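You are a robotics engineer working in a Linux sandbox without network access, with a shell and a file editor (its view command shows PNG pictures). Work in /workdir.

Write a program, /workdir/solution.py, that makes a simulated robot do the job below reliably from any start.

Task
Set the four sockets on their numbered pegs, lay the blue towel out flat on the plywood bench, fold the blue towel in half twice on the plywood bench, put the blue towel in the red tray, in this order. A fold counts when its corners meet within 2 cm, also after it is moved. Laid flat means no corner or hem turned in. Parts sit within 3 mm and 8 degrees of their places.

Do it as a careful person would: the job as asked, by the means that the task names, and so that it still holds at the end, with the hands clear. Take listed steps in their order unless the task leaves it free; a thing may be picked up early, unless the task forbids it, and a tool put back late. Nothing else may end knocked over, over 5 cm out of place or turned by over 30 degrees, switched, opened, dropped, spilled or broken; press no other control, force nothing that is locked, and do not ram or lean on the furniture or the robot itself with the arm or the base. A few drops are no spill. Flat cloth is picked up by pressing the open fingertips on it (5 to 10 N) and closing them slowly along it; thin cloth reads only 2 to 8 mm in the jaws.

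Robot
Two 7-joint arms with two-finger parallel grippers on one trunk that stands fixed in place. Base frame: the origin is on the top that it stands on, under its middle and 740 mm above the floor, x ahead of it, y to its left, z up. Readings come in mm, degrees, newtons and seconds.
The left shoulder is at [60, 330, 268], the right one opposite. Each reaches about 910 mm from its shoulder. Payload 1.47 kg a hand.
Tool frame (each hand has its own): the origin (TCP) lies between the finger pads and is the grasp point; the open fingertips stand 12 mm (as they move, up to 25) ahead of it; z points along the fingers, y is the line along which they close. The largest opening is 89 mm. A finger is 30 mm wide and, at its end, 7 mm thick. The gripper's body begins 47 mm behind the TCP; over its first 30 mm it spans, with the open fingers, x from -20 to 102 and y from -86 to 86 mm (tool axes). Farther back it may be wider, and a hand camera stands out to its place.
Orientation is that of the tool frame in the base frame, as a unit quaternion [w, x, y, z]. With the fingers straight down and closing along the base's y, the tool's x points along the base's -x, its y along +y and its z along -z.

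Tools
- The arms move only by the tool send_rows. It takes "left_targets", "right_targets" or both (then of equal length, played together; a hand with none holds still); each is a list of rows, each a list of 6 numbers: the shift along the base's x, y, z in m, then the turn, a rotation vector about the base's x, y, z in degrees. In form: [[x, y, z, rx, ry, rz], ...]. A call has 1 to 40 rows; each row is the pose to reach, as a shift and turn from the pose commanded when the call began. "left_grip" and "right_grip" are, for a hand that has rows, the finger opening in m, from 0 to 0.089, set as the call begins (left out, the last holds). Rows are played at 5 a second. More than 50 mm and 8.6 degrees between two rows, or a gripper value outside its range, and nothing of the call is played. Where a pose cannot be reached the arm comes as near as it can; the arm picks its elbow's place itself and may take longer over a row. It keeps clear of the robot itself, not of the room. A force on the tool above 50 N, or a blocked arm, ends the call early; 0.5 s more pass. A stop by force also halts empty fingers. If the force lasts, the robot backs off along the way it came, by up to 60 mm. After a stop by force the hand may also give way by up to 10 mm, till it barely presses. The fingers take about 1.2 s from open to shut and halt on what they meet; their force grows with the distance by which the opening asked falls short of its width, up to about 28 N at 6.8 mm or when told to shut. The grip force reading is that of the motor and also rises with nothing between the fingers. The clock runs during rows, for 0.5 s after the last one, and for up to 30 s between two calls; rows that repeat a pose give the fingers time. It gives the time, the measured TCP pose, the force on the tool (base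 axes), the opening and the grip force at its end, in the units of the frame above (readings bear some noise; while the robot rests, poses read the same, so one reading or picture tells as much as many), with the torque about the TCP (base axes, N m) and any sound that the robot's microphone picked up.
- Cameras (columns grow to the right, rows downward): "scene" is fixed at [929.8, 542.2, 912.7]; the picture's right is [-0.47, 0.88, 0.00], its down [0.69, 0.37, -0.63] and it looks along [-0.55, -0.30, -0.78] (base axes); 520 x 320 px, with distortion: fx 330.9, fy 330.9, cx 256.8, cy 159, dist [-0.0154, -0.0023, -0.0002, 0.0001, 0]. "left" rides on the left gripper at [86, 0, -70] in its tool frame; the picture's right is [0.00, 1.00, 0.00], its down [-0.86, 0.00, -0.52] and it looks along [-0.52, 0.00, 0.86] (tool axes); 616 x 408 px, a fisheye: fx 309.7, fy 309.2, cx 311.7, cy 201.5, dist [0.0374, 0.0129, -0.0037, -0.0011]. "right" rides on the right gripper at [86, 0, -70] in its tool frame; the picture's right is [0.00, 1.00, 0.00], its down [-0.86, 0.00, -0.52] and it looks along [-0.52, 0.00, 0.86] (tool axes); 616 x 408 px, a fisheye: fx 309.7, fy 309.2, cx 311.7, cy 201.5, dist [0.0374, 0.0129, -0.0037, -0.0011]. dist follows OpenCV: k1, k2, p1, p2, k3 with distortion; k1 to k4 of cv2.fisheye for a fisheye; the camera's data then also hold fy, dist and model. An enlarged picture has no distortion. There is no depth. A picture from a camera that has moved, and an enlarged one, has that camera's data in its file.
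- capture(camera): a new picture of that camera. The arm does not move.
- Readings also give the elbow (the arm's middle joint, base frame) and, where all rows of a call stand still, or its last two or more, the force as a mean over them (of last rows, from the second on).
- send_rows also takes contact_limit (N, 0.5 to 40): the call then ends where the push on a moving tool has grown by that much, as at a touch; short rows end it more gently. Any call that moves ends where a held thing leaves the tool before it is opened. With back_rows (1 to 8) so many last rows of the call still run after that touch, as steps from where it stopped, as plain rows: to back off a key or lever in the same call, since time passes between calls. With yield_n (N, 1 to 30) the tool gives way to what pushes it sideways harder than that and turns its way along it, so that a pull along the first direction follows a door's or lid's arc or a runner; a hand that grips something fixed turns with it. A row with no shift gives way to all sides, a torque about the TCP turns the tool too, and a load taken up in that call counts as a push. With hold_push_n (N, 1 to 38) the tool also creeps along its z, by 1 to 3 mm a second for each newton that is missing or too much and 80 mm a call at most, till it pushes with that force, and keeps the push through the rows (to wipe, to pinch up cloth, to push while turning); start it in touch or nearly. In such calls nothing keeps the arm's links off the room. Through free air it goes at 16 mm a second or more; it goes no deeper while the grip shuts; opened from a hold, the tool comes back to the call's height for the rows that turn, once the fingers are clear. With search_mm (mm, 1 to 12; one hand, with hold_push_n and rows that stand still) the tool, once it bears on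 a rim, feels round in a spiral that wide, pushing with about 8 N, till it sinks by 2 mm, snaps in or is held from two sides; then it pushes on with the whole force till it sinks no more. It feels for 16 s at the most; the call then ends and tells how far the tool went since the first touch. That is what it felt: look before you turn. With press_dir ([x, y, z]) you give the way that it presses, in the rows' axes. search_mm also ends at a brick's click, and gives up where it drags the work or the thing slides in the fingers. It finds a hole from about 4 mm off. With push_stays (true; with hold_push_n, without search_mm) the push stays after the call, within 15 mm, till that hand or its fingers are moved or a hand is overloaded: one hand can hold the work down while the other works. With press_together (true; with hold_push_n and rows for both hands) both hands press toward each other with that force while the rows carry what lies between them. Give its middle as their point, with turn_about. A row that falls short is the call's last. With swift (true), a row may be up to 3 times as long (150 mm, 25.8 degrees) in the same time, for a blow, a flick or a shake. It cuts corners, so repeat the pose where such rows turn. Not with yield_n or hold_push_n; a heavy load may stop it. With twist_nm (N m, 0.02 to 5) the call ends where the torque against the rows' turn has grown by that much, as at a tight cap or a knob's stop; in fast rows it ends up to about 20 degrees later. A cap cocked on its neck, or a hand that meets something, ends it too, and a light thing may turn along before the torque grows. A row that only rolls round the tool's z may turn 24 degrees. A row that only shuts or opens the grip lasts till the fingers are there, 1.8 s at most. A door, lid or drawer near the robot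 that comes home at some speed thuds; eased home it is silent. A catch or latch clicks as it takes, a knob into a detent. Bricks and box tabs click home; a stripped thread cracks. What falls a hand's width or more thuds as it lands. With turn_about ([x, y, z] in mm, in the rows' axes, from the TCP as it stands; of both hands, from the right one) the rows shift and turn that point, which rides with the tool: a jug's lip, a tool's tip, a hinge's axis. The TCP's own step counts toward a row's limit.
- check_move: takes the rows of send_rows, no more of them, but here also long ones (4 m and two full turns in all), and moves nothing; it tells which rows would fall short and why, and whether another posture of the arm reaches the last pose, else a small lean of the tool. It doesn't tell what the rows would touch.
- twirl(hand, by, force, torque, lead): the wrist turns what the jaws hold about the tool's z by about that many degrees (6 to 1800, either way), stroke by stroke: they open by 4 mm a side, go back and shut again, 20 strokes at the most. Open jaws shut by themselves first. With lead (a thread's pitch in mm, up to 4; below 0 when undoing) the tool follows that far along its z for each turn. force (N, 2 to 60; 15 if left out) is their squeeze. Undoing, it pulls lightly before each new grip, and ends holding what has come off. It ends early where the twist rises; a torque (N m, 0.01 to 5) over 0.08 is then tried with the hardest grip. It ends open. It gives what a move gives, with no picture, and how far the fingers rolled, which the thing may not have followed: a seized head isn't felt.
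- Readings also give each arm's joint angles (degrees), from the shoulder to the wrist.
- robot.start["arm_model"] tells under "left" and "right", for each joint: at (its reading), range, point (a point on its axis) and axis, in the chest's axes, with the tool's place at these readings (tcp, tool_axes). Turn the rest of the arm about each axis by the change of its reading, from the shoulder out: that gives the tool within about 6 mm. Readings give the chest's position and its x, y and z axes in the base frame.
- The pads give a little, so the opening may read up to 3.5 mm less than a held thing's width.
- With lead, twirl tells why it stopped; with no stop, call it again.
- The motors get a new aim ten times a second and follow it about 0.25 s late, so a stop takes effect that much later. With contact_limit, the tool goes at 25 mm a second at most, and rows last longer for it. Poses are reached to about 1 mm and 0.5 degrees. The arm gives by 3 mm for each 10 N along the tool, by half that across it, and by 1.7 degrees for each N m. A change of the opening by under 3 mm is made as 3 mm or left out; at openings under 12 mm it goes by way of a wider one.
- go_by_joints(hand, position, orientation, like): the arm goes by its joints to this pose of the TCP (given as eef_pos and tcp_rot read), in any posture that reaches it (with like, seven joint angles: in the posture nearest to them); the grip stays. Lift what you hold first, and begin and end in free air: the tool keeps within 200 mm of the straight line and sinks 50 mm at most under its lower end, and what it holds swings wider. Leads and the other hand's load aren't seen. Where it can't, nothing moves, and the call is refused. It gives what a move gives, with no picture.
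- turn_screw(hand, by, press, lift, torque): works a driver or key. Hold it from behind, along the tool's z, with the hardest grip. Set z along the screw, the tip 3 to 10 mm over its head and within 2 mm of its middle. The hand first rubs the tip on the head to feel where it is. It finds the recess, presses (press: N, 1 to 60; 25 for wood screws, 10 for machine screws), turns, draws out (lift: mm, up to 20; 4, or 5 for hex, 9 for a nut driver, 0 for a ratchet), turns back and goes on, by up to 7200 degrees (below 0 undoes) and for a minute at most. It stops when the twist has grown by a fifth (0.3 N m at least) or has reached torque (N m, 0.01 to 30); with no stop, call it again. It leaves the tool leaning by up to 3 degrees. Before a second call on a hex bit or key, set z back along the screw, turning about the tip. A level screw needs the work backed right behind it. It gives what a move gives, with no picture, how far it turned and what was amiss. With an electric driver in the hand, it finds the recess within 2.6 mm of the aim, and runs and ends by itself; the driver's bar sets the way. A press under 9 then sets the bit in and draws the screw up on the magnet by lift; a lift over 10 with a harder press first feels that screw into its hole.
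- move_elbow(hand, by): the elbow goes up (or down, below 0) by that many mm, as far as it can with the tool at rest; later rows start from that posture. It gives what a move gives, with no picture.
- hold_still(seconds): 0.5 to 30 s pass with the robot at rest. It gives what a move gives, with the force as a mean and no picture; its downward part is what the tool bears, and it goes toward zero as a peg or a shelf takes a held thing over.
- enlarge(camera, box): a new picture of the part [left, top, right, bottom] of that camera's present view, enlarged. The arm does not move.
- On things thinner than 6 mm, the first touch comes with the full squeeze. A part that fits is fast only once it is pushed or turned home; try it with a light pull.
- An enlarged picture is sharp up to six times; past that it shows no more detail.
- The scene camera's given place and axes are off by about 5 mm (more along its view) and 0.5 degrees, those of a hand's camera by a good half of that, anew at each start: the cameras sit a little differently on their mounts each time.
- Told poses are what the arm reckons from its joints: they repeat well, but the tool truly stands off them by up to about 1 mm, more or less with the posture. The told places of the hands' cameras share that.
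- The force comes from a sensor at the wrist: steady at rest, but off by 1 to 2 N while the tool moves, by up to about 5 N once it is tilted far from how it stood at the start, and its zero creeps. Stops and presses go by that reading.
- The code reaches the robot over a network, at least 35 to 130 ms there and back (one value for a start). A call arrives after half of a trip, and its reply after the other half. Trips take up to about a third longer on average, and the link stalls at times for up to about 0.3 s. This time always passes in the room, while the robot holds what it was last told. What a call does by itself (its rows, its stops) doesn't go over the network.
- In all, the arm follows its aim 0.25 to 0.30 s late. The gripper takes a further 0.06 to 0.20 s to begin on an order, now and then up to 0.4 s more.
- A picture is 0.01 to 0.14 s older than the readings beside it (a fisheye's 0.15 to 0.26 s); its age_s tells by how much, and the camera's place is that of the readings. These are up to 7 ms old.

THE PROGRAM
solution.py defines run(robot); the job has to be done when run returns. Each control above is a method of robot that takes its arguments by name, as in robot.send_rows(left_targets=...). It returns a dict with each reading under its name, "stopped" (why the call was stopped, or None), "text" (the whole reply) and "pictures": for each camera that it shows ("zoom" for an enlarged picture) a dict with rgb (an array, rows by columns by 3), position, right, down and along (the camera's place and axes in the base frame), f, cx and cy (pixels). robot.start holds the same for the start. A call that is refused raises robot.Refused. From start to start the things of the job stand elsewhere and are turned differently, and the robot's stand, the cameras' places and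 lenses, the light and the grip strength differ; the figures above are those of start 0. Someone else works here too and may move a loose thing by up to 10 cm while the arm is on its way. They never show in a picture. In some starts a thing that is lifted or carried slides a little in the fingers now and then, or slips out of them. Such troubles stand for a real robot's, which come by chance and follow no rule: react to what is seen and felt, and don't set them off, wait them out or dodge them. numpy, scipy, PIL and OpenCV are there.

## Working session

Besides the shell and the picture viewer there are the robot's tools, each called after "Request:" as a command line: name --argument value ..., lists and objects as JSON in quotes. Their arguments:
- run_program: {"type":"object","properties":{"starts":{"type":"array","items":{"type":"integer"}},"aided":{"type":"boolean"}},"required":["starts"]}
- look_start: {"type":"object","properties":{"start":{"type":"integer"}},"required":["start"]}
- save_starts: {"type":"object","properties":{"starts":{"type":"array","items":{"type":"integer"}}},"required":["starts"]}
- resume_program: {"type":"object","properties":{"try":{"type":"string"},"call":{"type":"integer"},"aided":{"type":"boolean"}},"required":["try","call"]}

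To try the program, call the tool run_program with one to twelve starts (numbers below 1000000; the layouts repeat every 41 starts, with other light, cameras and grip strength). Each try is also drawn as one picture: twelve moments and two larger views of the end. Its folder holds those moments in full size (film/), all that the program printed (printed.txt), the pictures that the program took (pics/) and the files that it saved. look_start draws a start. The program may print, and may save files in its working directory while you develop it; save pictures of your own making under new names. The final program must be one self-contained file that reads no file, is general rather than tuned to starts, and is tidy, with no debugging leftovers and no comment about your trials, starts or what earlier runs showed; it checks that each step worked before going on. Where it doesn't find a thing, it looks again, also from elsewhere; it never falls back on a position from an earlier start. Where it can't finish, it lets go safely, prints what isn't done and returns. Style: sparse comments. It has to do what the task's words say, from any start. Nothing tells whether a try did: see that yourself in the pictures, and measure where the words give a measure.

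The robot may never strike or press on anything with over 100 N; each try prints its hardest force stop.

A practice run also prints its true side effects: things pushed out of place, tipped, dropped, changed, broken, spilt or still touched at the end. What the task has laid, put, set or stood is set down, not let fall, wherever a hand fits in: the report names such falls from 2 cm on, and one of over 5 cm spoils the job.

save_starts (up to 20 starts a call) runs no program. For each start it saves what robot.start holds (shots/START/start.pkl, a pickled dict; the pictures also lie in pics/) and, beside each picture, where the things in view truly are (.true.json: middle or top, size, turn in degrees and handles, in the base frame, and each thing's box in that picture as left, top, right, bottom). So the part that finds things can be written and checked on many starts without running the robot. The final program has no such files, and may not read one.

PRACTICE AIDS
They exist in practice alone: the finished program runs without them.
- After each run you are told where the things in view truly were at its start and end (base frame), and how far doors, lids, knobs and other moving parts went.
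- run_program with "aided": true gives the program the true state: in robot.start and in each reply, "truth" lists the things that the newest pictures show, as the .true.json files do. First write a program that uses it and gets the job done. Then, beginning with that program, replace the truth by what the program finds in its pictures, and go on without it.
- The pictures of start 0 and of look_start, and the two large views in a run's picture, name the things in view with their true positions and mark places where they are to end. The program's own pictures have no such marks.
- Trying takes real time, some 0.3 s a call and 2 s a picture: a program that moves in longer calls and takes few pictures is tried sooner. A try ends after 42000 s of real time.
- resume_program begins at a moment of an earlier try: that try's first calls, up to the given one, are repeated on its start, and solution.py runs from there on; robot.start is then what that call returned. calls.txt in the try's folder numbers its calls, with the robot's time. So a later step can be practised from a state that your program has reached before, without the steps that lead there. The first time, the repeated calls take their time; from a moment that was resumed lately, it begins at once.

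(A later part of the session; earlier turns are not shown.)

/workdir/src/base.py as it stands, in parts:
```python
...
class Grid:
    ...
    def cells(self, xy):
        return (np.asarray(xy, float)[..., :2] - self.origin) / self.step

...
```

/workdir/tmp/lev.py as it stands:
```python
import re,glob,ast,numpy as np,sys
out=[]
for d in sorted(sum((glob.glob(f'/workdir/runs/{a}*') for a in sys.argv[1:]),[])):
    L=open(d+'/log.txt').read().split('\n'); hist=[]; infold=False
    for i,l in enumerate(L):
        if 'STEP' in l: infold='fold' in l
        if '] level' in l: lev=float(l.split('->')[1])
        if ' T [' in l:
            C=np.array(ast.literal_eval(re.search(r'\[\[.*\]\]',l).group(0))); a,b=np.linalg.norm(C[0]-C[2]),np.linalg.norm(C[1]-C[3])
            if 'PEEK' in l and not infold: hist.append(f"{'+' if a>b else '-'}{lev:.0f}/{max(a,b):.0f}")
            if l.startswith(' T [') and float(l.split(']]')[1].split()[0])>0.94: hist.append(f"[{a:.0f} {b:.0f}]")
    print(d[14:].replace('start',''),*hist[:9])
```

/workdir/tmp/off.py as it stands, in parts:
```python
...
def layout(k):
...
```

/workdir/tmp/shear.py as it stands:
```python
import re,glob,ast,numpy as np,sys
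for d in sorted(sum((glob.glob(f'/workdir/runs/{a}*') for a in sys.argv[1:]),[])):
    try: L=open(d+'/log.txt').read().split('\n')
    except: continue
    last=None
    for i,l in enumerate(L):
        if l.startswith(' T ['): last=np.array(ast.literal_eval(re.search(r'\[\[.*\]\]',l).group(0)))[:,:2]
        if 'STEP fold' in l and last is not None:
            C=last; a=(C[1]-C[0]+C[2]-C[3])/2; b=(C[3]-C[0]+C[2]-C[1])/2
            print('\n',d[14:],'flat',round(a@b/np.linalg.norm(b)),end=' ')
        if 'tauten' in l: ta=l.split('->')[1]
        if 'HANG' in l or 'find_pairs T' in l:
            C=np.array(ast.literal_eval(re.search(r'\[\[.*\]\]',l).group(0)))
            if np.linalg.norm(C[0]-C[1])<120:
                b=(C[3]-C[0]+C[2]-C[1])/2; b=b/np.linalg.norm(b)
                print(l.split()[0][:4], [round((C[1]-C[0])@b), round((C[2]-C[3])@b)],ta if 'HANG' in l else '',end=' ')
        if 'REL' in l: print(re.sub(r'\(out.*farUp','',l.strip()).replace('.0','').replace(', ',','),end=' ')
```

```bash
cd /workdir && sed -i 's/hist=\[\]; infold=False/hist=[]; infold=False; lev=0/' tmp/lev.py && python3 tmp/lev.py 119 123; python3 tmp/shear.py 119 123; echo; python3 tmp/mid.py 119 123
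```

```text
119_0 +495/530 [545 532]
119_1 +506/540 [546 524] +517/540 [530 505] [532 514] [531 515] [530 515]
119_12 +503/541 +511/523 [543 525] -499/511 -500/507 [531 539]
119_13 +498/546 +516/540 [542 517] [542 530]
119_17 +496/536 +505/534 [538 511] [541 528]
119_20 +490/540 [542 531]
119_21 +509/533 +505/539 +504/528 [539 527]
119_26 +511/545 [537 521] [548 517]
119_3 +514/539 +496/537 [542 513] [543 519] [543 519]
119_6 +503/540 +511/540 [541 520] [541 530]
119_7 +510/543 +499/540 +506/543 +492/530
119_9 -481/450 -492/518 -490/525 -497/498 [533 520]
123_45 +512/540 +515/544 [544 525] [546 524] [546 524] -509/528 -497/533
123_46 +510/539 [543 519]
123_49 +497/534 +503/545 [542 482] [538 497] [538 496] [540 497] [540 496] [535 504] [535 504]
123_51 +489/534 +497/542 +502/543 [538 469] -488/517 -494/521 [530 544]
123_52 +506/535 [545 525] +505/538 -486/510 -499/522 -483/511
123_54 +497/548 +507/538 -519/527 -500/519 -495/492 -488/515 -500/526
123_55 +499/536 +515/537 [542 523] +495/536 -499/504
123_64 +514/527 +498/538 [539 517] [543 534]
123_70 +496/539 +507/544 [534 503] [540 500] [540 510] -482/504
123_71 +512/539 +502/545 +507/507 +504/520 +510/542 [532 517] [542 514] +499/544 +511/536
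123_80 +507/537 +505/542 +508/541 +508/544 [547 518] +534/548
123_9 -502/527 -500/533 -502/529 -504/512 [502 538] [537 536] -499/515

 119_start0 flat 12 HANG [11, 6]  252.93 find [15, 13]  REL once near [[-17,12],[-3,18]] far [[11,-3],[-1,-1]] REL  [[8,-1],[-5,0],[4,-1],[-8,1]] MAX 16 REL  [[8,-1],[-5,0],[4,-1],[-8,1]] MAX 16 REL  [[6,-1],[-5,0],[6,-1],[-6,2]] MAX 16 REL  [[-3,4],[-1,-10],[-3,11],[6,-5]] MAX 21 REL  [[-3,4],[-1,-10],[-3,11],[6,-5]] MAX 21 
 119_start1 flat 21 HANG [15, 10]  258.09 find [19, 17]  REL once near [[-0,14],[-19,8]] far [[-3,-2],[14,-1]] 
 119_start12 flat 16 HANG [12, 7]  265.04 find [9, 8]  
 119_start12 flat -7 HANG [3, -1]  262.58 find [29, 32]  REL once near [[-2,14],[-30,9]] far [[-33,37],[-3,-1]] REL  [[3,-11],[33,-9],[-33,29],[-2,-8]] MAX 76 
 119_start13 flat 11 HANG [9, 15]  261.26 find [9, 14]  REL once near [[-17,5],[-3,14]] far [[7,-2],[-2,-2]] REL  [[10,-3],[-2,5],[0,-1],[-8,0]] MAX 19 REL  [[10,-3],[-2,5],[0,-1],[-8,0]] MAX 19 REL  [[8,-4],[-1,2],[0,0],[-8,2]] MAX 17 REL  [[-7,7],[0,-6],[1,8],[7,-9]] MAX 21 REL  [[-7,7],[0,-6],[1,8],[7,-9]] MAX 21 
 119_start17 flat 12 HANG [6, 10]  261.14 find [10, 9]  REL once near [[-11,15],[-3,22]] far [[6,3],[-4,2]] REL  [[7,0],[0,5],[1,-2],[-8,-4]] MAX 15 REL  [[7,0],[0,5],[1,-2],[-8,-4]] MAX 15 REL  [[5,-1],[1,0],[1,1],[-7,-1]] MAX 12 REL  [[-2,2],[-5,-3],[4,7],[3,-6]] MAX 14 REL  [[-2,2],[-5,-3],[4,7],[3,-6]] MAX 14 
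 119_start20 flat 10 HANG [9, 12]  259.75 find [5, 10]  REL once near [[-2,14],[-13,23]] far [[-2,-2],[4,-4]] REL  [[-3,6],[6,3],[-3,-4],[1,-5]] MAX 15 REL  [[-3,6],[6,3],[-3,-4],[1,-5]] MAX 15 REL  [[-4,6],[4,0],[0,-2],[1,-4]] MAX 12 REL  [[7,-4],[-4,-2],[0,4],[-3,2]] MAX 12 REL  [[7,-4],[-4,-2],[0,4],[-3,2]] MAX 12 
 119_start21 flat 11 HANG [8, 11]  259.41 find [7, 8]  REL once near [[-4,6],[1,16]] far [[5,-1],[-2,1]] REL  [[0,0],[-2,2],[4,-1],[-3,0]] MAX 9 REL  [[0,0],[-2,2],[4,-1],[-3,0]] MAX 9 REL  [[-1,0],[0,-2],[3,0],[-3,1]] MAX 7 REL  [[1,-4],[-6,-7],[1,15],[4,-4]] MAX 24 REL  [[1,-4],[-6,-7],[1,15],[4,-4]] MAX 24 
 119_start26 flat 28 HANG [10, 15]  259.55 find [15, 23]  REL once near [[-17,7],[-3,13]] far [[24,9],[2,1]] REL  [[7,-3],[-4,0],[7,4],[-10,0]] MAX 18 REL  [[7,-3],[-4,0],[7,4],[-10,0]] MAX 18 REL  [[6,-5],[-5,0],[6,2],[-7,2]] MAX 18 REL  [[-3,1],[-4,-17],[2,20],[5,-4]] MAX 39 REL  [[-3,1],[-4,-17],[2,20],[5,-4]] MAX 39 
 119_start3 flat 23 HANG [21, 10]  261.60 find [18, 8]  REL once near [[-4,16],[-13,21]] far [[-1,0],[16,5]] REL  [[-5,4],[6,-4],[-8,-5],[7,5]] MAX 18 REL  [[-5,4],[6,-4],[-8,-5],[7,5]] MAX 18 REL  [[-2,7],[7,-4],[-3,0],[-1,-3]] MAX 16 REL  [[8,-5],[-6,-2],[1,3],[-3,4]] MAX 17 REL  [[8,-5],[-6,-2],[1,3],[-3,4]] MAX 17 
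 119_start6 flat 11 HANG [3, 9]  260.34 find [5, 9]  REL once near [[-15,9],[-7,12]] far [[5,-0],[-0,1]] REL  [[7,-2],[2,1],[-2,0],[-7,1]] MAX 15 REL  [[7,-2],[2,1],[-2,0],[-7,1]] MAX 15 REL  [[5,-3],[1,0],[0,1],[-5,2]] MAX 13 REL  [[-2,1],[0,-4],[-2,7],[3,-4]] MAX 13 REL  [[-2,1],[0,-4],[-2,7],[3,-4]] MAX 13 
 119_start9 flat 11 HANG [4, 2]  260.84 find [12, 12]  REL once near [[-4,13],[-15,6]] far [[-17,16],[-4,1]] REL  [[3,-3],[17,-7],[-16,13],[-3,-3]] MAX 38 REL  [[3,-3],[17,-7],[-16,13],[-3,-3]] MAX 38 REL  [[2,-4],[12,-7],[-14,13],[-1,-2]] MAX 36 REL  [[1,0],[12,12],[-18,-13],[4,2]] MAX 39 
 123_start45 flat 19 
 123_start45 flat 19 HANG [7, 12]  267.50 find [14, 16]  REL once near [[4,24],[-10,13]] far [[-3,-1],[11,-1]] REL  [[-7,4],[15,-2],[-11,0],[3,-2]] MAX 34 REL  [[-9,2],[10,-1],[-9,0],[7,-2]] MAX 19 REL  [[-9,2],[10,-1],[-9,0],[7,-2]] MAX 19 REL  [[-7,2],[7,-2],[-7,1],[7,-1]] MAX 20 REL  [[6,-6],[-3,5],[4,-6],[-8,7]] MAX 21 REL  [[7,-12],[-4,4],[3,-5],[-7,13]] MAX 29 REL  [[7,-12],[-4,4],[3,-5],[-7,13]] MAX 29 
 123_start46 flat 22 HANG [17, 7]  268.13 find [22, 14]  REL once near [[-2,15],[-23,9]] far [[-3,-1],[10,-2]] REL  [[-5,4],[21,0],[-14,-1],[-2,-4]] MAX 38 REL  [[-5,2],[17,-2],[-12,1],[0,-1]] MAX 29 REL  [[-5,2],[17,-2],[-12,1],[0,-1]] MAX 29 REL  [[-5,1],[12,-2],[-11,2],[4,-1]] MAX 29 REL  [[6,-5],[-6,10],[4,-8],[-4,3]] MAX 26 REL  [[6,-9],[-6,11],[6,-10],[-6,8]] MAX 25 REL  [[6,-9],[-6,11],[6,-10],[-6,8]] MAX 25 
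 123_start51 flat -13 HANG [2, -6]  256.10 find [-1, -1]  REL once near [[-6,12],[-7,14]] far [[-4,0],[-3,-0]] REL  [[6,-2],[2,4],[-5,-1],[-3,-1]] MAX 24 REL  [[1,0],[1,2],[-2,-1],[0,-1]] MAX 6 
 123_start52 flat 18 HANG [-13, -14]  266.91 find [-7, -7]  REL once near [[-2,13],[-9,13]] far [[-10,32],[-1,-2]] REL  [[12,0],[14,2],[-17,17],[-9,-19]] MAX 41 REL  [[10,1],[14,0],[-16,17],[-7,-18]] MAX 36 REL  [[10,1],[14,0],[-16,17],[-7,-18]] MAX 36 
 123_start55 flat 17 HANG [5, 15]  270.88 find [12, 19]  REL once near [[-4,14],[-22,10]] far [[-3,-1],[9,-3]] REL  [[-4,12],[19,0],[-13,-4],[-3,-8]] MAX 37 REL  [[0,7],[16,-3],[-13,-1],[-3,-4]] MAX 30 REL  [[0,7],[16,-3],[-13,-1],[-3,-4]] MAX 30 
 123_start64 flat 9 HANG [6, 11]  261.27 find [7, 6]  REL once near [[-4,14],[-13,26]] far [[-3,-1],[4,-3]] REL  [[0,-5],[11,9],[-9,-1],[-2,-3]] MAX 28 REL  [[-5,1],[8,6],[-4,-2],[2,-5]] MAX 19 REL  [[-5,1],[8,6],[-4,-2],[2,-5]] MAX 19 REL  [[-7,2],[6,5],[-2,-2],[2,-5]] MAX 16 REL  [[4,-6],[5,6],[-2,-1],[-7,1]] MAX 16 REL  [[5,-5],[0,-4],[-2,4],[-4,5]] MAX 14 REL  [[5,-5],[0,-4],[-2,4],[-4,5]] MAX 14 
 123_start70 flat 29 HANG [9, 28]  272.00 
 123_start71 flat 26 HANG [-9, -5]  254.77 find [-11, -9]  REL once near [[-16,17],[-27,17]] far [[-17,34],[-6,1]] REL  [[12,0],[21,3],[-22,16],[-11,-18]] MAX 49 REL  [[6,-1],[15,0],[-16,17],[-5,-16]] MAX 37 REL  [[6,-1],[15,0],[-16,17],[-5,-16]] MAX 37 
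 123_start80 flat 27 HANG [-10, -5]  264.79 find [-4, -2]  REL once near [[-10,18],[-12,18]] far [[-11,34],[-5,1]] REL  [[11,-2],[9,3],[-13,16],[-7,-17]] MAX 37 REL  [[6,-1],[6,0],[-10,17],[-2,-16]] MAX 34 REL  [[6,-1],[6,0],[-10,17],[-2,-16]] MAX 34 REL  [[7,-3],[8,-2],[-11,13],[-3,-7]] MAX 28 REL  [[7,-3],[8,-2],[-11,13],[-3,-7]] MAX 28 REL  [[7,-3],[8,-2],[-11,13],[-3,-7]] MAX 28 REL  [[5,-3],[5,-3],[-9,18],[0,-12]] MAX 31 REL  [[-2,2],[0,1],[17,2],[-14,-5]] MAX 32 REL  [[-3,3],[-2,2],[16,-1],[-11,-4]] MAX 27 REL  [[-3,3],[-2,2],[16,-1],[-11,-4]] MAX 27 
 123_start9 flat 1 HANG [-3, 7]  262.31 find [-2, 4]  REL once near [[-15,17],[-21,24]] far [[-3,6],[-4,-0]] REL  [[12,-2],[8,8],[-9,0],[-11,-6]] MAX 30 REL  [[3,9],[10,1],[-6,-2],[-7,-8]] MAX 23 REL  [[3,9],[10,1],[-6,-2],[-7,-8]] MAX 23 
119_start0   02s     12  | l 01 len 455 off  -1.2  -0.0 w 2.4 dz  -1 | r 32 len 449 off  -1.9   0.2 w 2.4 dz   1
119_start1   02      21  | l 01 len 452 off   1.2  -0.3 w 2.5 dz   2 | r 32 len 445 off  -3.6  -2.6 w 2.5 dz  -3
119_start12  02      16  | l 01 len 448 off   3.5   3.3 w 2.0 dz   2 | r 32 len 453 off  -0.8  -0.8 w 2.3 dz   0
119_start12  13      -7  | l 01 len 448 off   2.1   2.8 w 2.3 dz  -2 | r 32 len 452 off   2.4   2.3 w 2.3 dz   2
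119_start13  02      11  | l 32 len 448 off  -2.6  -2.8 w 2.3 dz  -2 | r 01 len 452 off  -2.2  -2.1 w 2.3 dz  -2
119_start17  02      12  | l 32 len 450 off   2.5   1.9 w 2.5 dz   1 | r 01 len 452 off   5.3   5.2 w 2.5 dz   5
119_start20  02      10  | l 32 len 449 off  -6.0  -5.3 w 0.9 dz  -1 | r 01 len 455 off  -1.4  -1.2 w 2.4 dz  -1
119_start21  02s     11  | l 01 len 455 off   1.2   2.3 w 2.4 dz   1 | r 32 len 440 off  -3.4  -3.5 w 2.4 dz  -1
119_start26  02s     28  | l 01 len 451 off   3.7   3.8 w 2.4 dz   2 | r 32 len 438 off -10.0  -9.5 w 2.4 dz -14
119_start3   02      23  | l 32 len 452 off  -3.1  -1.5 w 2.2 dz  -3 | r 01 len 442 off   6.7   6.2 w 2.2 dz   8
119_start6   02      11  | l 01 len 449 off  -2.1  -1.9 w 2.4 dz   1 | r 32 len 451 off  -0.9  -2.4 w 2.4 dz  -1
119_start9   13      11  | l 32 len 452 off  -5.1  -5.6 w 2.3 dz  -3 | r 01 len 432 off   4.5   4.2 w 2.3 dz -13
123_start45  02      19  | l 32 len 444 off  -1.4  -2.1 w 2.4 dz  -1 | r 01 len 449 off   7.1   6.7 w 5.4 dz   5
123_start46  02      22  | l 01 len 441 off   5.6   5.5 w 2.5 dz   5 | r 32 len 450 off  -2.3  -1.5 w 2.5 dz   0
123_start51  13     -13  | l 32 len 450 off   4.6   3.3 w 2.4 dz   4 | r 01 len 452 off  -4.0  -2.7 w 2.4 dz   1
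123_start52  02      18  | l 01 len 454 off  -0.1   0.2 w 2.5 dz   4 | r 32 len 443 off  -8.4  -7.4 w 2.5 dz -33
123_start55  02      17  | l 32 len 441 off  -7.4  -7.3 w 2.4 dz  -4 | r 01 len 451 off   2.6   1.4 w 2.4 dz  -2
123_start64  02       9  | l 01 len 453 off   2.7   1.9 w 2.4 dz   1 | r 32 len 453 off   0.8   1.7 w 2.4 dz   1
123_start70  02s     29  | l 01 len 453 off   8.3   7.8 w 1.7 dz   2 | r 32 len 440 off  -8.2  -8.0 w 2.3 dz  -3
123_start71  02      26  | l 32 len 443 off -11.5 -11.5 w 2.4 dz -35 | r 01 len 448 off   3.5   4.1 w 2.4 dz  -1
123_start80  02      27  | l 32 len 444 off  -2.5  -1.4 w 2.5 dz   2 | r 01 len 449 off   8.6   8.5 w 2.5 dz  32
123_start9   13s      1  | l 32 len 453 off  -1.8  -1.7 w 2.3 dz   2 | r 01 len 451 off  -2.1  -1.4 w 2.3 dz  -4
```

```bash
cd /workdir && python3 sum.py 123; python3 sum.py 119
```

```text
123_start45 S@208 #34:26% GM M unpinch #54:98%/f1.1 flatten #56:98%/f0.6 fold !a move was cut short: left hand out of reach, ap! #59:98%/f0.7 fold #63:25%/m6/g[16,19,19,18,7,4] stow #67:26%/m6/g[21,19,12,29,8,10] GM M unpinch !end late! END 980.3
123_start46 S@137 #27:25% GM unpinch #40:97%/f0.7 fold #44:26%/m6/g[22,13,7,29,8,17] stow #48:26%/m5/g[24,22,22,25,2,3] DONE END 507.0
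123_start49 S@118 #27:22% GM M unpinch #43:96%/f3.4 spread unpinch #46:98%/f2.1 flatten #48:98%/f2.0 flatten #50:98%/f2.0 flatten #52:98%/f2.2 spread unpinch #55:99%/f2.3 flatten #57:99%/f2.1 flatten #59:99%/f2.4 flatten !T is out of reach! #60:99%/f2.2 spread unpinch #63:99%/f1.7 flatten #65:99%/f2.2 flatten #67:99%/f2.4 flatten !T is out of reach! #68:99%/f2.2 spread unpinch #71:98%/f1.8 flatten #73:98%/f2.3 flatten #75:98%/f2.2 flatten #77:98%/f1.7 GM M unpinch !end late! END 1086.7
123_start51 S@180 #30:24% GM M M unpinch #57:94%/f3.9 spread !T slipped! GM !T slipped! GM unpinch #76:93%/f2.6 flatten #78:98%/f0.6 fold !end late! END 917.1
123_start52 S@127 #27:24% GM unpinch #40:97%/f0.7 fold #44:26%/m10/g[5,36,35,25,27,31] GM unpinch #54:85% spread !T slipped! GM M unpinch #69:93%/f3.0 spread !T slipped! GM unpinch !end late! END 951.5
123_start54 S@117 #27:25% GM M unpinch #44:54% GM M unpinch #61:91%/f2.7 flatten #63:92%/f2.7 flatten #65:93%/f2.5 flatten #67:94%/f2.5 spread !T slipped! GM M M unpinch !end late! END 994.4
123_start55 S@204 #30:25% GM M unpinch #53:97%/f0.7 fold #57:26%/m6/g[11,19,30,12,16,20] GM unpinch #71:74% spread !T slipped! GM unpinch !end late! END 931.0
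123_start64 S@140 #30:25% !a move was cut short: right hand out of reach, a! #32:25% GM M unpinch #46:96%/f1.3 flatten #48:99%/f0.6 fold #52:25%/m7/g[16,7,10,19,7,16] stow #56:25%/m4/g[6,2,14,11,12,12] DONE END 605.7
123_start70 S@116 #27:26% GM M unpinch #44:96%/f3.0 spread unpinch #47:94%/f1.5 flatten #49:94%/f1.5 flatten #51:95%/f1.3 fold !there is no room for T! #54:18% Gcatch !no corner was caught! #65:17% Gcatch !no corner was caught! #76:32% Gcatch !no corner was caught! #87:21% GM unpinch !end late! END 1008.7
123_start71 S@132 #27:26% GM M M unpinch #54:65% GM M unpinch #74:95%/f2.5 flatten #76:95%/f0.9 fold #80:26%/m10/g[10,35,37,20,27,29] GM M M unpinch !end late! END 1070.1
123_start80 S@141 #27:25% GM M M M unpinch #55:93%/f2.8 flatten #57:95%/f0.6 fold #61:25%/m8/g[34,2,18,24,20,24] stow !the corners were missed! #65:24%/m13/g[28,3,18,24,21,25] stow #69:25%/m10/g[27,2,12,18,13,20] GM unpinch !end late! END 967.4
123_start9 S@213 #37:24% GM !T slipped! GM !T slipped! GM M unpinch #77:87%/f5.2 spread unpinch #80:98%/f1.5 flatten #82:98%/f0.6 fold #86:26%/m5/g[7,13,22,20,15,23] GM unpinch !end late! END 1041.7
119_start0 S@129 #27:28% GM unpinch #37:80% spread unpinch #40:98%/f0.4 fold #44:26%/m5/g[14,12,12,16,6,6] stow #48:23% Gcatch !no corner was caught! Gcatch !no corner was caught! Gcatch !no corner was caught! !end late! END 827.7
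119_start1 S@138 #30:25% GM unpinch #43:97%/f0.5 fold !the corners are out of reach! #47:50% GM unpinch #65:81% spread #68:91%/f6.4 spread unpinch #71:98%/f2.1 flatten #73:98%/f1.6 flatten #75:98%/f1.6 flatten #77:98%/f1.6 spread !end late! END 844.9
119_start12 S@179 #34:26% GM M unpinch #51:97%/f0.7 fold !the first fold does not lie true! #55:49% GM !T slipped! GM unpinch #82:98%/f0.6 fold !end late! END 850.4
119_start13 S@301 #36:25% GM M unpinch #50:96%/f1.0 flatten #52:98%/f0.6 fold #56:26%/m5/g[8,14,19,7,9,12] stow #60:24%/m18/g[19,15,21,15,8,9] DONE END 750.0
119_start17 S@157 #34:24% GM M unpinch #48:96%/f1.5 flatten #50:99%/f0.7 fold #54:25%/m4/g[10,9,15,9,12,8] stow #58:26%/m9/g[13,6,10,14,8,8] DONE END 602.7
119_start20 S@133 #27:27% GM unpinch #37:99%/f0.7 fold #41:25%/m3/g[5,11,15,11,10,12] stow #45:25%/m7/g[6,11,10,11,12,5] DONE END 487.4
119_start21 S@167 #34:25% GM M M unpinch #63:81% spread unpinch #66:98%/f0.9 fold #70:25%/m5/g[5,7,9,4,6,5] stow #74:25%/m8/g[11,19,24,3,14,19] DONE END 741.7
119_start26 S@112 #27:24% GM unpinch #40:91%/f4.0 spread unpinch #43:96%/f1.5 flatten #45:97%/f0.9 fold #49:25%/m6/g[12,18,12,18,7,7] stow #53:26%/m7/g[18,25,39,11,17,21] DONE END 533.3
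119_start3 S@132 #29:25% GM unpinch #42:53% GM unpinch #52:98%/f1.3 flatten #54:98%/f1.3 flatten #56:98%/f1.2 fold #60:25%/m6/g[18,15,18,13,12,13] stow #64:25%/m7/g[5,15,13,17,13,12] DONE END 734.5
119_start6 S@120 #27:24% GM M unpinch #47:97%/f1.0 flatten #49:97%/f0.6 fold #53:25%/m5/g[5,8,15,9,10,10] stow #57:25%/m5/g[12,6,7,13,4,7] DONE END 583.4
119_start7 S@164 #28:26% GM M M unpinch #49:91%/f3.4 spread #52:80% spread #55:87%/f5.9 spread #58:81% spread #61:85% GM unpinch !end late! END 818.8
119_start9 S@138 #27:24% GM M !T slipped! GM !T slipped! GM unpinch #58:94%/f2.0 flatten !T is out of reach! #59:94%/f2.0 flatten !T is out of reach! #60:94%/f1.9 flatten #62:96%/f1.1 fold #66:26%/m11/g[21,14,38,6,25,20] stow !a move was cut short: left hand out of reach, ap! Gcatch !no two corners were found! Gcatch !no corner was caught! !end late! END 1327.7
```

```bash
cd /workdir && cat tmp/off.py tmp/off2.py; cat lib.py; cat looks.py; cat v.sh; cat sum.py; ls runs/123_start49 | head; ls tmp | head -100
```

```text
import sys,glob,pickle,time,json,os; sys.path.insert(0,'/workdir'); os.chdir('/workdir/tmp')
from solution import *
def things(k):
    out={}
    for f in sorted(glob.glob(f'/workdir/shots/{k}/pics/*.true.json')):
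        for t in json.load(open(f))['things']:
            if 'top' in t or t['name'] not in out: out[t['name']]=t
    return out
def layout(k):
    T=things(k); b=T['plywood bench']; c=np.array(b['top'][:2]); e=toward(b['yaw'])
    A=Arms.__new__(Arms); A.shoulder={'left':np.array([60,330,268.]),'right':np.array([60,-330,268.])}; A.now={'t':0}
    W=Worker.__new__(Worker); W.arms=A; W.eyes=None; W.bench=B=Bench()
    L,S=np.array(b['size'])/2+5
    B.corners=np.array([c+i*L*e+j*S*across(e) for i,j in ((-1,-1),(1,-1),(1,1),(-1,1))])
    xy=B.grid.points()[...,:2]-c; B.top=(abs(xy@e)<L)&(abs(xy@across(e))<S); B.wall=xy@across(e)>S-15
    B.cloth=np.zeros_like(B.top)
    B.rail=Rail(c-402*e-140*across(e),b['yaw']+90); B.sockets={k: Socket(k, at(B.rail.peg(k), 12)) for k in range(4)}
    F=TowelFolder(W); F.tray=Tray.__new__(Tray); t=T['red tray']; F.tray.middle=np.array(t['top'][:2]); F.tray.yaw=t['yaw']+90; F.hands.map_room(F.tray)
    F.stand={45:'A',90:'B',-90:'D'}[round(b['yaw'])]; F.find_edge=lambda e,i:e
    return F
if __name__=='__main__':
  ims=[]
  for k in range(41):
    F=layout(k); t=time.time(); F.plan_folds(); P=F.fold_places; B=F.bench; H=F.hands
    print(k,F.stand,B.corners.mean(0).round(),F.tray.middle.round(),round(F.tray.yaw),len(P),round(time.time()-t,1),[(round(c,1),p.keeper[0],p.skew,p.near.round().tolist()) for c,p in P[:1]],sorted({(p.keeper[0],p.skew) for c,p in P}))
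    im=np.zeros(B.grid.shape+(3,),np.uint8); im[B.top]=(120,160,200); im[H.clear<0]=(0,0,160); im[B.wall]=(160,80,0)
    for c,p in P[:1]:
        q=np.array([p.near,p.far,p.far+225*p.n,p.near+225*p.n]); cv2.polylines(im,[(B.grid.cells(q)).astype(np.int32)],True,(255,255,255),1)
    im=np.ascontiguousarray(im[::-1][60:300,60:235]); cv2.putText(im,str(k),(0,15),0,0.5,(255,255,255)); ims.append(im)
  while len(ims)%9: ims.append(0*ims[0])
  cv2.imwrite('m.png',np.vstack([np.hstack(ims[i:i+9]) for i in range(0,len(ims),9)]))
from off import *
ims=[]
for k in (map(int,sys.argv[1:]) if sys.argv[1:] else range(41)):
    F=layout(k); F.plan_folds(); P=F.fold_places[0][1]; B=F.bench; H=F.hands; A=F.arms
    pk=Packet(P.far+SHORT/4*P.out+LONG/4*P.n,P.out,P.n); t=time.time()
    opts=cheapest(F.brinks(pk)); t=time.time()-t
    im=np.zeros(B.grid.shape+(3,),np.uint8); im[B.top]=(120,160,200); im[H.clear<0]=(0,0,160); im[B.wall]=(160,80,0)
    def draw(p,c):
        q=p.corner+np.array([[0,0],[146,0],[146,225],[0,225]])@p.axes; cv2.polylines(im,[(B.grid.cells(q)).astype(np.int32)],True,c,1); cv2.circle(im,tuple(B.grid.cells(p.corner).astype(int).tolist()),2,c,-1)
    draw(pk,(255,255,255))
    if not opts: print(k,F.stand,'NONE')
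    else:
        c,edge,mid,turn=opts[0]; g=pk.moved(mid,turn); draw(g,(0,255,0))
        o=cheapest([(cost+more,cost,hand,bite,*w) for cost,hand,bite in cheapest(F.bites(g,edge,P.inward),8) for more,*w in H.carryings(hand,g,bite,F.tray)])
        s=''
        if o:
            tot,cb,h,b,goal,up,down=o[0]; draw(goal,(255,255,0))
            s=f"{h[0]} n{len(o)} bite {cb:.1f} tot {tot:.1f} short {b.short:.0f} lean {np.linalg.norm(b.attitude[1]):.0f} slant {heading(g.axes@b.attitude[1]):.0f} yaw {b.attitude[0]:.0f}->{down[-1][3]:.0f} str {max(A.stretch(h,p) for p in b.way):.0f} {max(A.stretch(h,p) for p in up+down):.0f}"
        print(k,F.stand,len(opts),f"{t:.1f}s c {c:.1f} edge {edge.round()} turn {turn:.0f} way {dist(mid,pk.middle):.0f}",s)
    im=np.ascontiguousarray(im[::-1][60:300,60:235]); cv2.putText(im,str(k),(0,15),0,0.5,(255,255,255)); ims.append(im)
while len(ims)%9: ims.append(0*ims[0])
cv2.imwrite('m.png',np.vstack([np.hstack(ims[i:i+9]) for i in range(0,len(ims),9)]))
import sys,pickle,json,glob,os,time
for _f in os.environ.get('MODS','base arms edges eyes things bench sockets cloth towel folder').split():
    if os.path.exists(f'/workdir/src/{_f}.py'): exec(compile(open(f'/workdir/src/{_f}.py').read(),f'/workdir/src/{_f}.py','exec'))
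from tools import *
np.set_printoptions(suppress=True,precision=2,linewidth=220)
def load(f):
    d=pickle.load(open(f,'rb')); return Picture(d)
def survey(folder,n=6):
    Ps=[load(f) for f in sorted(glob.glob(folder+'/*.pkl'))[:n]]
    E=Eyes(None)
    for h in HANDS: E.learn(h,[P for P in Ps if P.data['hand']==h])
    T={}
    for P in Ps:
        for t in P.data['truth'] or []: T[t['name']+('t' if 'top' in t else '')]=t
    return E,[E.develop(P.data['hand'],P) for P in Ps],T
def dev(f):
    P=load(f); E=Eyes(None); h=P.data['hand']; E.error[h]=P.data['error']; E.wood[h]=P.data['wood']; return E.develop(h,P)
NAMES=[n+' millimetre socket' for n in ('thirteen','seventeen','nineteen','twenty-four')]
def true_pegs(T):
    b=T['plywood bencht']; e=toward(b['yaw']); return np.array([np.array(b['top'][:2])-402*e+(-140+(k-1.5)*52)*across(e) for k in range(4)])
import sys,re,os
from lib import *
# looks.py run... : top-down rectified views at every LOOK
ims=[];lab=[]
for d in sys.argv[2:]:
    d,_,sel=d.partition(':'); d=d if d.startswith('runs') else 'runs/'+d.replace('_','_start')
    for n in (sel.split(',') if sel else re.findall(r'#(\d+)\] LOOK',open(d+'/log.txt').read())):
        P=dev(glob.glob(f'{d}/{int(n):03d}_*.pkl')[0]); t=[t for t in P.data['truth'] or [] if 'towel' in t['name']]
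        m=np.argwhere(clothy(P)[:240]&(P.light[:240,:,2]>70))[:,::-1]
        c=np.mean(t[0]['own_corners'],0)[:2] if t else P.on_plane(np.median(m,0),0)[:2]
        H=float(os.environ.get('H',310)); G=Grid(c,H,H/248); im=bgr(P.sample(G.points(2),P.rgb))
        if os.environ.get('K'):
            m=P.sample(G.points(2),clothy(P).astype(np.uint8))>0; g=im.astype(np.float32).sum(2); g/=np.median(g[m]); im//=2; im[m]=np.clip((g[m]-0.7)/0.5*255,0,255)[:,None]
        for k,q in enumerate(t[0]['own_corners'] if t else []):
            u=G.cells(q).round().astype(int); cv2.circle(im,tuple(u.tolist()),3,(0,255,255),1)
        im=np.ascontiguousarray(im[::-1])
        for k,q in enumerate(t[0]['own_corners'] if t else []):
            u=G.cells(q).round().astype(int); cv2.putText(im,str(k),(int(u[0])+6,int(im.shape[0]-u[1])),0,0.6,(0,255,255),1)
        ims.append(im); lab.append(d.split('_start')[1]+' #'+n)
cols=int(sys.argv[1]); mont(ims,'tmp/m.png',cols,min(400,1600//cols),lab)
#!/bin/bash
cd /workdir; G=${G:-"LOOK|T \[|lay|STEP|TROUB|imposs|: 0"} W=${W:-170} ./lg.sh; d=$(ls -d runs/* | tail -1); rm -f tmp/m.png; python3 tools.py tmp/m.png ${1:-3} ${2:-440} $d/pics/*zoom.png 2>/dev/null
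import sys,re,glob
# sum.py run-prefix : one line per run of the steps and looks
for d in sorted(sum((glob.glob(f'runs/{a}*') for a in sys.argv[1:]),[])):
    out=[]; L=open(d+'/log.txt').read().split('\n')
    for i,l in enumerate(L):
        m=re.search(r'#(\d+)\] LOOK Sheet\(area ([\d.]+).*misfit \[(\d+), (\d+), (\d+)\]',l)
        if m:
            g=re.search(r'\]\] ([\d.]+) ([\d.]+) 01.*\[(.*)\]',L[i+1]); mis=min(map(int,m.groups()[2:]))
            gs=[int(x) for x in g.group(3).split(',')] if g else []
            out.append(f"#{m.group(1)}:{float(m.group(2)):.0f}%"+(f"/f{max(map(float,l.split('faults')[1].strip(' []').split()))}" if float(m.group(2))>85 and 'faults' in l else f"/m{mis}" if mis<30 else "")+(f"/g{[x for x in gs if x<70]}".replace(' ','') if mis<22 and any(x<70 for x in gs) else ""))
        elif 'STEP' in l:
            s=l.split('STEP ')[1]
            if not out or out[-1]!=s: out.append(s if 'sockets' not in s else 'S@'+l[1:].split('.')[0])
        elif 'TROUBLE' in l:
            s='!'+l.split('TROUBLE')[1].split(':',1)[-1].strip().replace('the towel','T')[:48]+'!'
            if not out or out[-1]!=s: out.append(s)
        elif l.startswith('END'): out.append(l)
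    print(d[5:], ' '.join(out).replace('catch take_peak','M').replace('gather ','G'))
001_left.pkl
002_right.pkl
003_left.pkl
004_right.pkl
005_left.pkl
006_right.pkl
007_right_zoom.pkl
008_right_zoom.pkl
009_right_zoom.pkl
010_right_zoom.pkl
a.png
b.png
ct.sh
cz.py
ed1.py
fl.py
ft.py
gf.py
gl.py
hg.py
hg2.py
hg3.py
hv.py
l.txt
lay.py
lev.py
log.txt
ly.py
m.png
m0.png
m1.png
m2.png
m3.png
mid.py
mock.py
off.py
off2.py
off3.py
offd.py
pe.py
pin.py
pk.py
pk2.py
room.py
rough.py
sc.py
sh.py
shear.py
sk.py
st.py
state_600_865_784.pkl
state_635_-657_1002.pkl
state_929_542_912.pkl
state_931_-589_1111.pkl
state_940_718_770.pkl
state_972_-472_673.pkl
state_982_377_781.pkl
sw.py
te.py
tl.py
tl2.py
tl3.py
tw.py
v.py
x.py
```

```bash
cd /workdir && cat > tmp/map.py <<'E'
from off import *
ims=[]
for k in range(41):
    F=layout(k); B=F.bench; H=F.hands
    im=np.zeros(B.grid.shape+(3,),np.uint8); im[B.top]=(120,160,200); im[H.clear<0]=(0,0,160); im[B.wall]=(160,80,0)
    for p,c in ((H.centre,(255,255,255)),(H.spot,(0,255,0))): cv2.circle(im,tuple(B.grid.cells(p).astype(int).tolist()),2,c,-1)
    im=np.ascontiguousarray(im[::-1][60:300,60:235]); cv2.putText(im,str(k),(0,15),0,0.5,(255,255,255)); ims.append(im)
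    if k==0: print(B.grid.step,B.corners)
while len(ims)%9: ims.append(0*ims[0])
cv2.imwrite('m.png',np.vstack([np.hstack(ims[i:i+9]) for i in range(0,len(ims),9)]))
E
cd tmp && python3 map.py && cd .. && cp tmp/m.png tmp/a.png && H=300 K=1 python3 looks.py 4 123_45:54,56 123_46:40 123_55:53 123_52:40 123_71:74,76 123_80:55,57 123_64:46,48 123_9:82
```

```text
5 [[ 105.9 -460.1]
 [1025.1  459.1]
 [ 530.1  954.1]
 [-389.1   34.9]]
```

View /workdir/tmp/a.png

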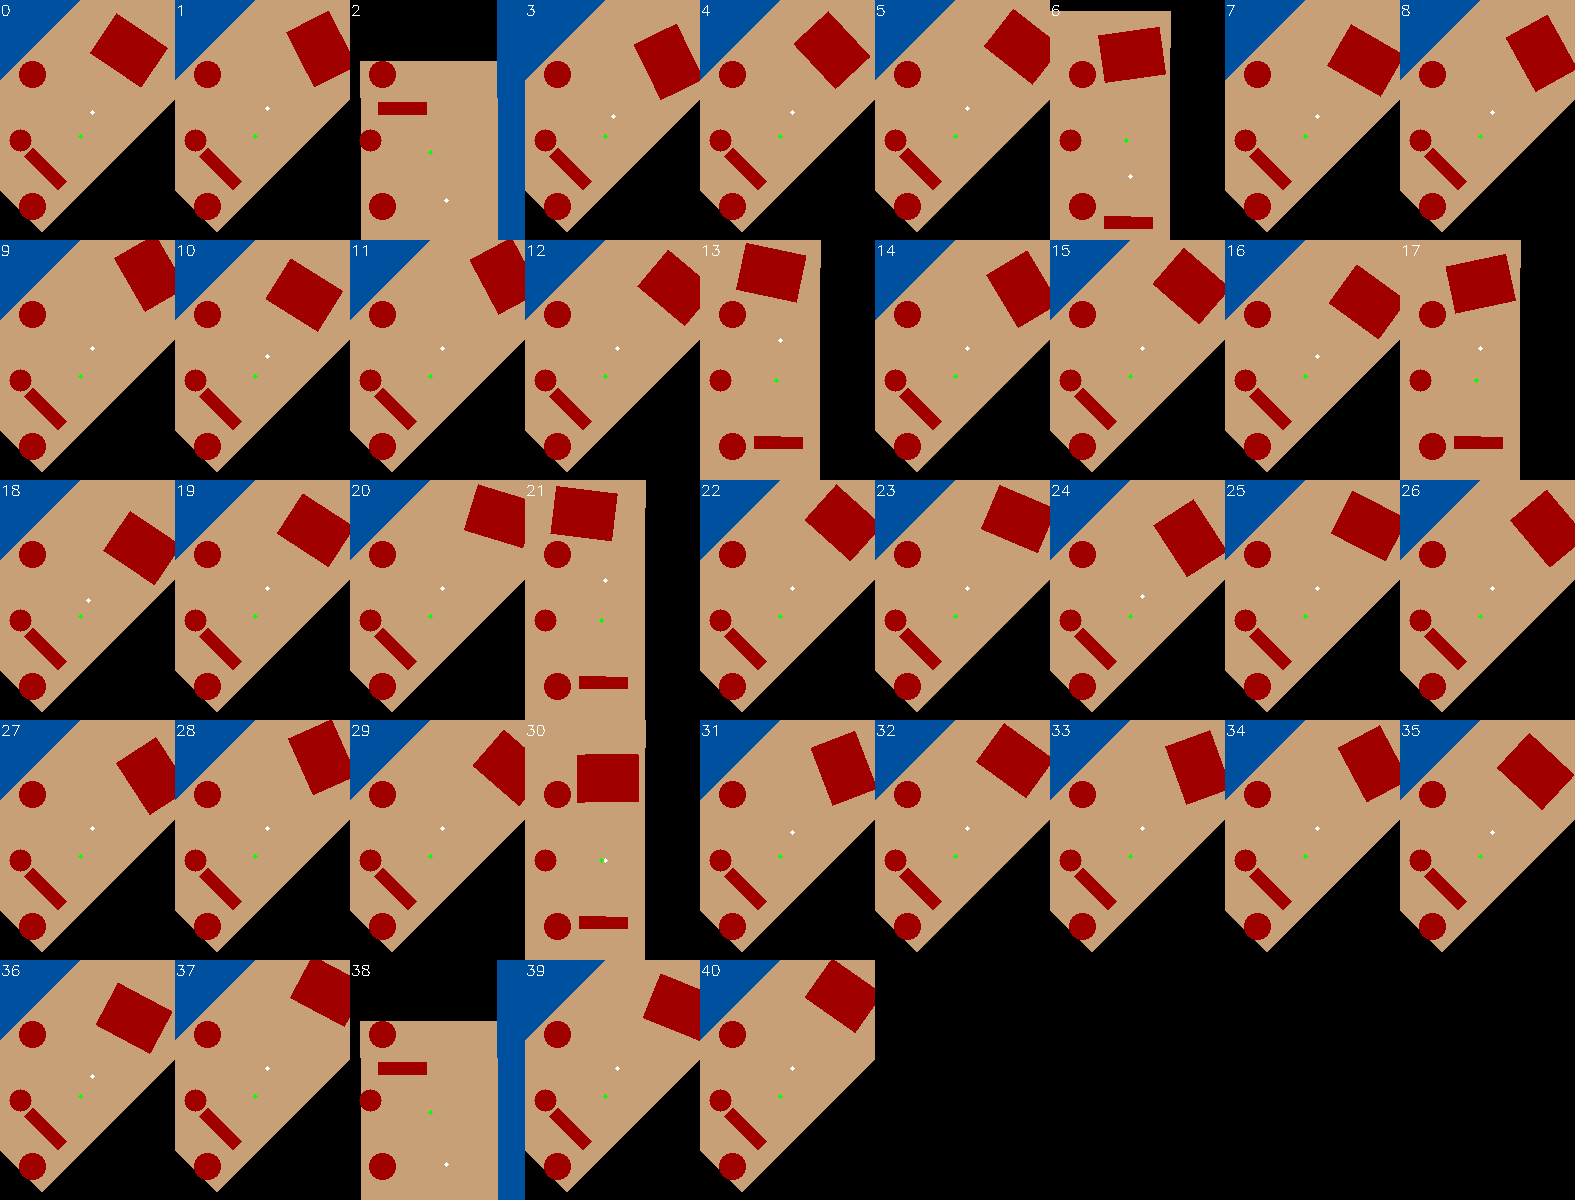

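View /workdir/tmp/m.png

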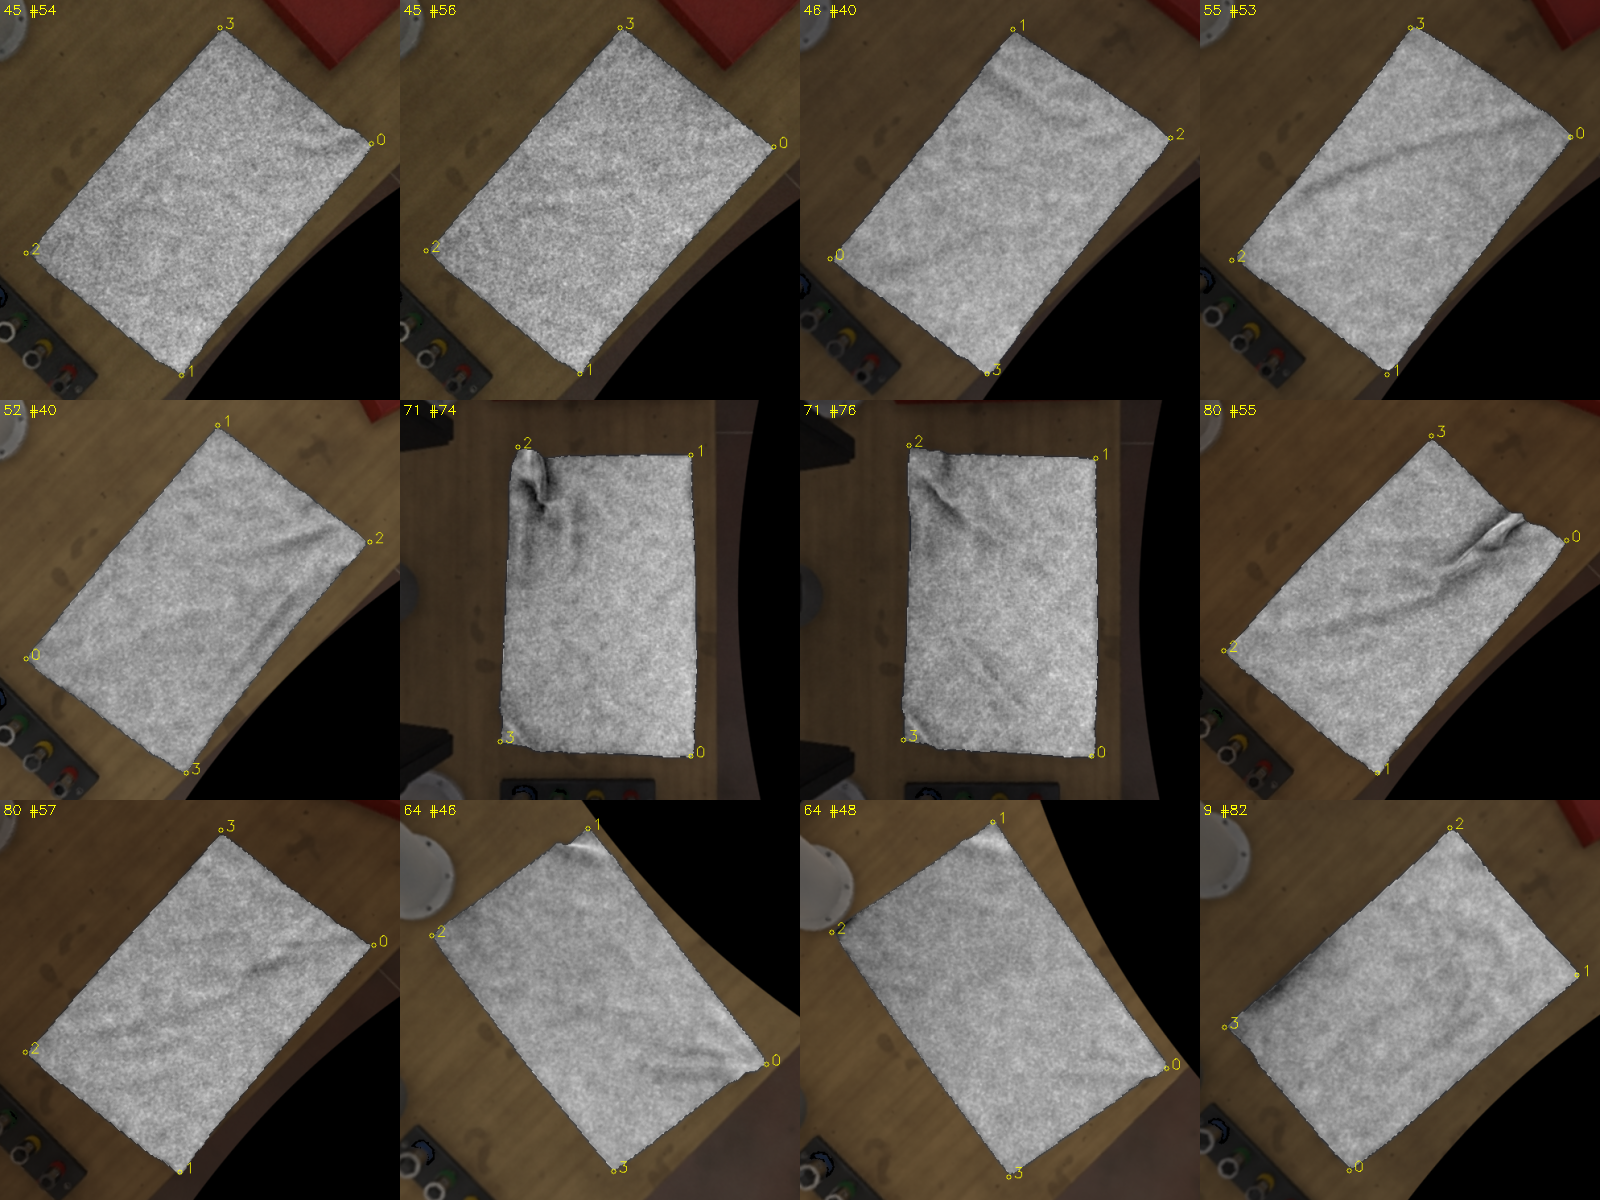

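```bash
cd /workdir && H=300 K=1 python3 looks.py 5 119_0:37 119_1:65,71 119_21:63 119_26:40 119_3:42 119_7:49 119_9:58 123_49:43 123_51:57,76 123_52:54,69 123_54:44,61 123_55:71 123_70:44,47 123_71:54 123_9:77; for d in 119_start{0,1,21,26,3,7,9} 123_start{49,51,52,54,55,70,71,9}; do echo $d $(grep -E "lay.*Land" runs/$d/log.txt | sed -E 's/.*#([0-9]+).*Land\(\[[^]]*\] ([0-9]+) n \[(.*)\]\).*/#\1:\2[\3]/' | tr -d ' ' | tr '\n' ' '); done
```

```text
119_start0 #34:80[-1.0.2] #36:50[0.8-0.6] #39:40[-0.60.8]
119_start1 #40:90[-1.0.] #42:50[0.8-0.6] #62:90[-1.0.] #64:80[1.-0.2] #67:50[-0.80.6] #70:50[0.8-0.6] #79:50[-0.80.6]
119_start21 #43:90[1.-0.] #53:90[1.-0.] #60:90[1.-0.] #62:90[-1.0.] #65:90[1.-0.]
119_start26 #37:90[-1.0.] #39:50[0.8-0.6] #42:40[-0.60.8]
119_start3 #39:80[-1.0.2] #41:130[0.80.6] #49:80[-1.0.2] #51:130[0.80.6]
119_start7 #38:90[-1.0.] #42:80[-1.0.2] #46:90[-1.0.] #48:50[0.8-0.6] #51:50[-0.80.6] #54:50[0.8-0.6] #57:50[-0.80.6] #60:50[0.8-0.6] #71:80[-1.0.2] #73:50[0.8-0.6]
119_start9 #41:90[-1.0.] #45:90[-1.0.] #50:90[-1.0.] #55:90[-1.0.] #57:130[0.80.6]
123_start49 #36:80[-1.0.2] #40:90[-1.0.] #42:130[0.80.6] #45:60[-0.90.5] #54:50[0.8-0.6] #62:50[0.8-0.6] #70:50[0.8-0.6] #84:80[-1.0.2] #100:80[-1.0.2] #102:50[0.8-0.6]
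123_start51 #40:80[-1.0.2] #47:90[-1.0.] #54:90[-1.0.] #56:50[0.8-0.6] #68:80[-1.0.2] #73:90[-1.0.] #75:130[0.80.6]
123_start52 #37:90[-1.0.] #39:50[0.8-0.6] #51:90[-1.0.] #53:130[0.80.6] #62:90[-1.0.] #66:90[-1.0.] #68:50[0.8-0.6] #74:90[-1.0.] #76:50[0.8-0.6]
123_start54 #34:90[1.-0.] #41:90[1.-0.] #43:90[-1.0.] #51:90[1.-0.] #58:90[1.-0.] #60:90[-1.0.] #75:90[1.-0.] #82:90[1.-0.] #86:90[-1.0.] #88:90[1.-0.]
123_start55 #43:90[-1.0.] #50:90[-1.0.] #52:50[0.8-0.6] #67:90[-1.0.] #69:80[1.-0.2] #82:90[-1.0.] #84:130[0.80.6]
123_start70 #34:90[-1.0.] #41:90[-1.0.] #43:130[0.80.6] #46:60[-0.90.5] #94:90[-1.0.] #96:130[0.80.6]
123_start71 #40:90[1.-0.] #44:90[1.-0.] #51:90[1.-0.] #53:90[-1.0.] #64:90[1.-0.] #71:90[1.-0.] #73:90[-1.0.] #90:90[1.-0.] #94:90[1.-0.] #98:90[1.-0.] #100:90[-1.0.]
123_start9 #57:90[-1.0.] #62:90[-1.0.] #70:90[-1.0.] #74:90[-1.0.] #76:50[0.8-0.6] #79:40[-0.60.8] #96:90[-1.0.] #98:130[0.80.6]
```

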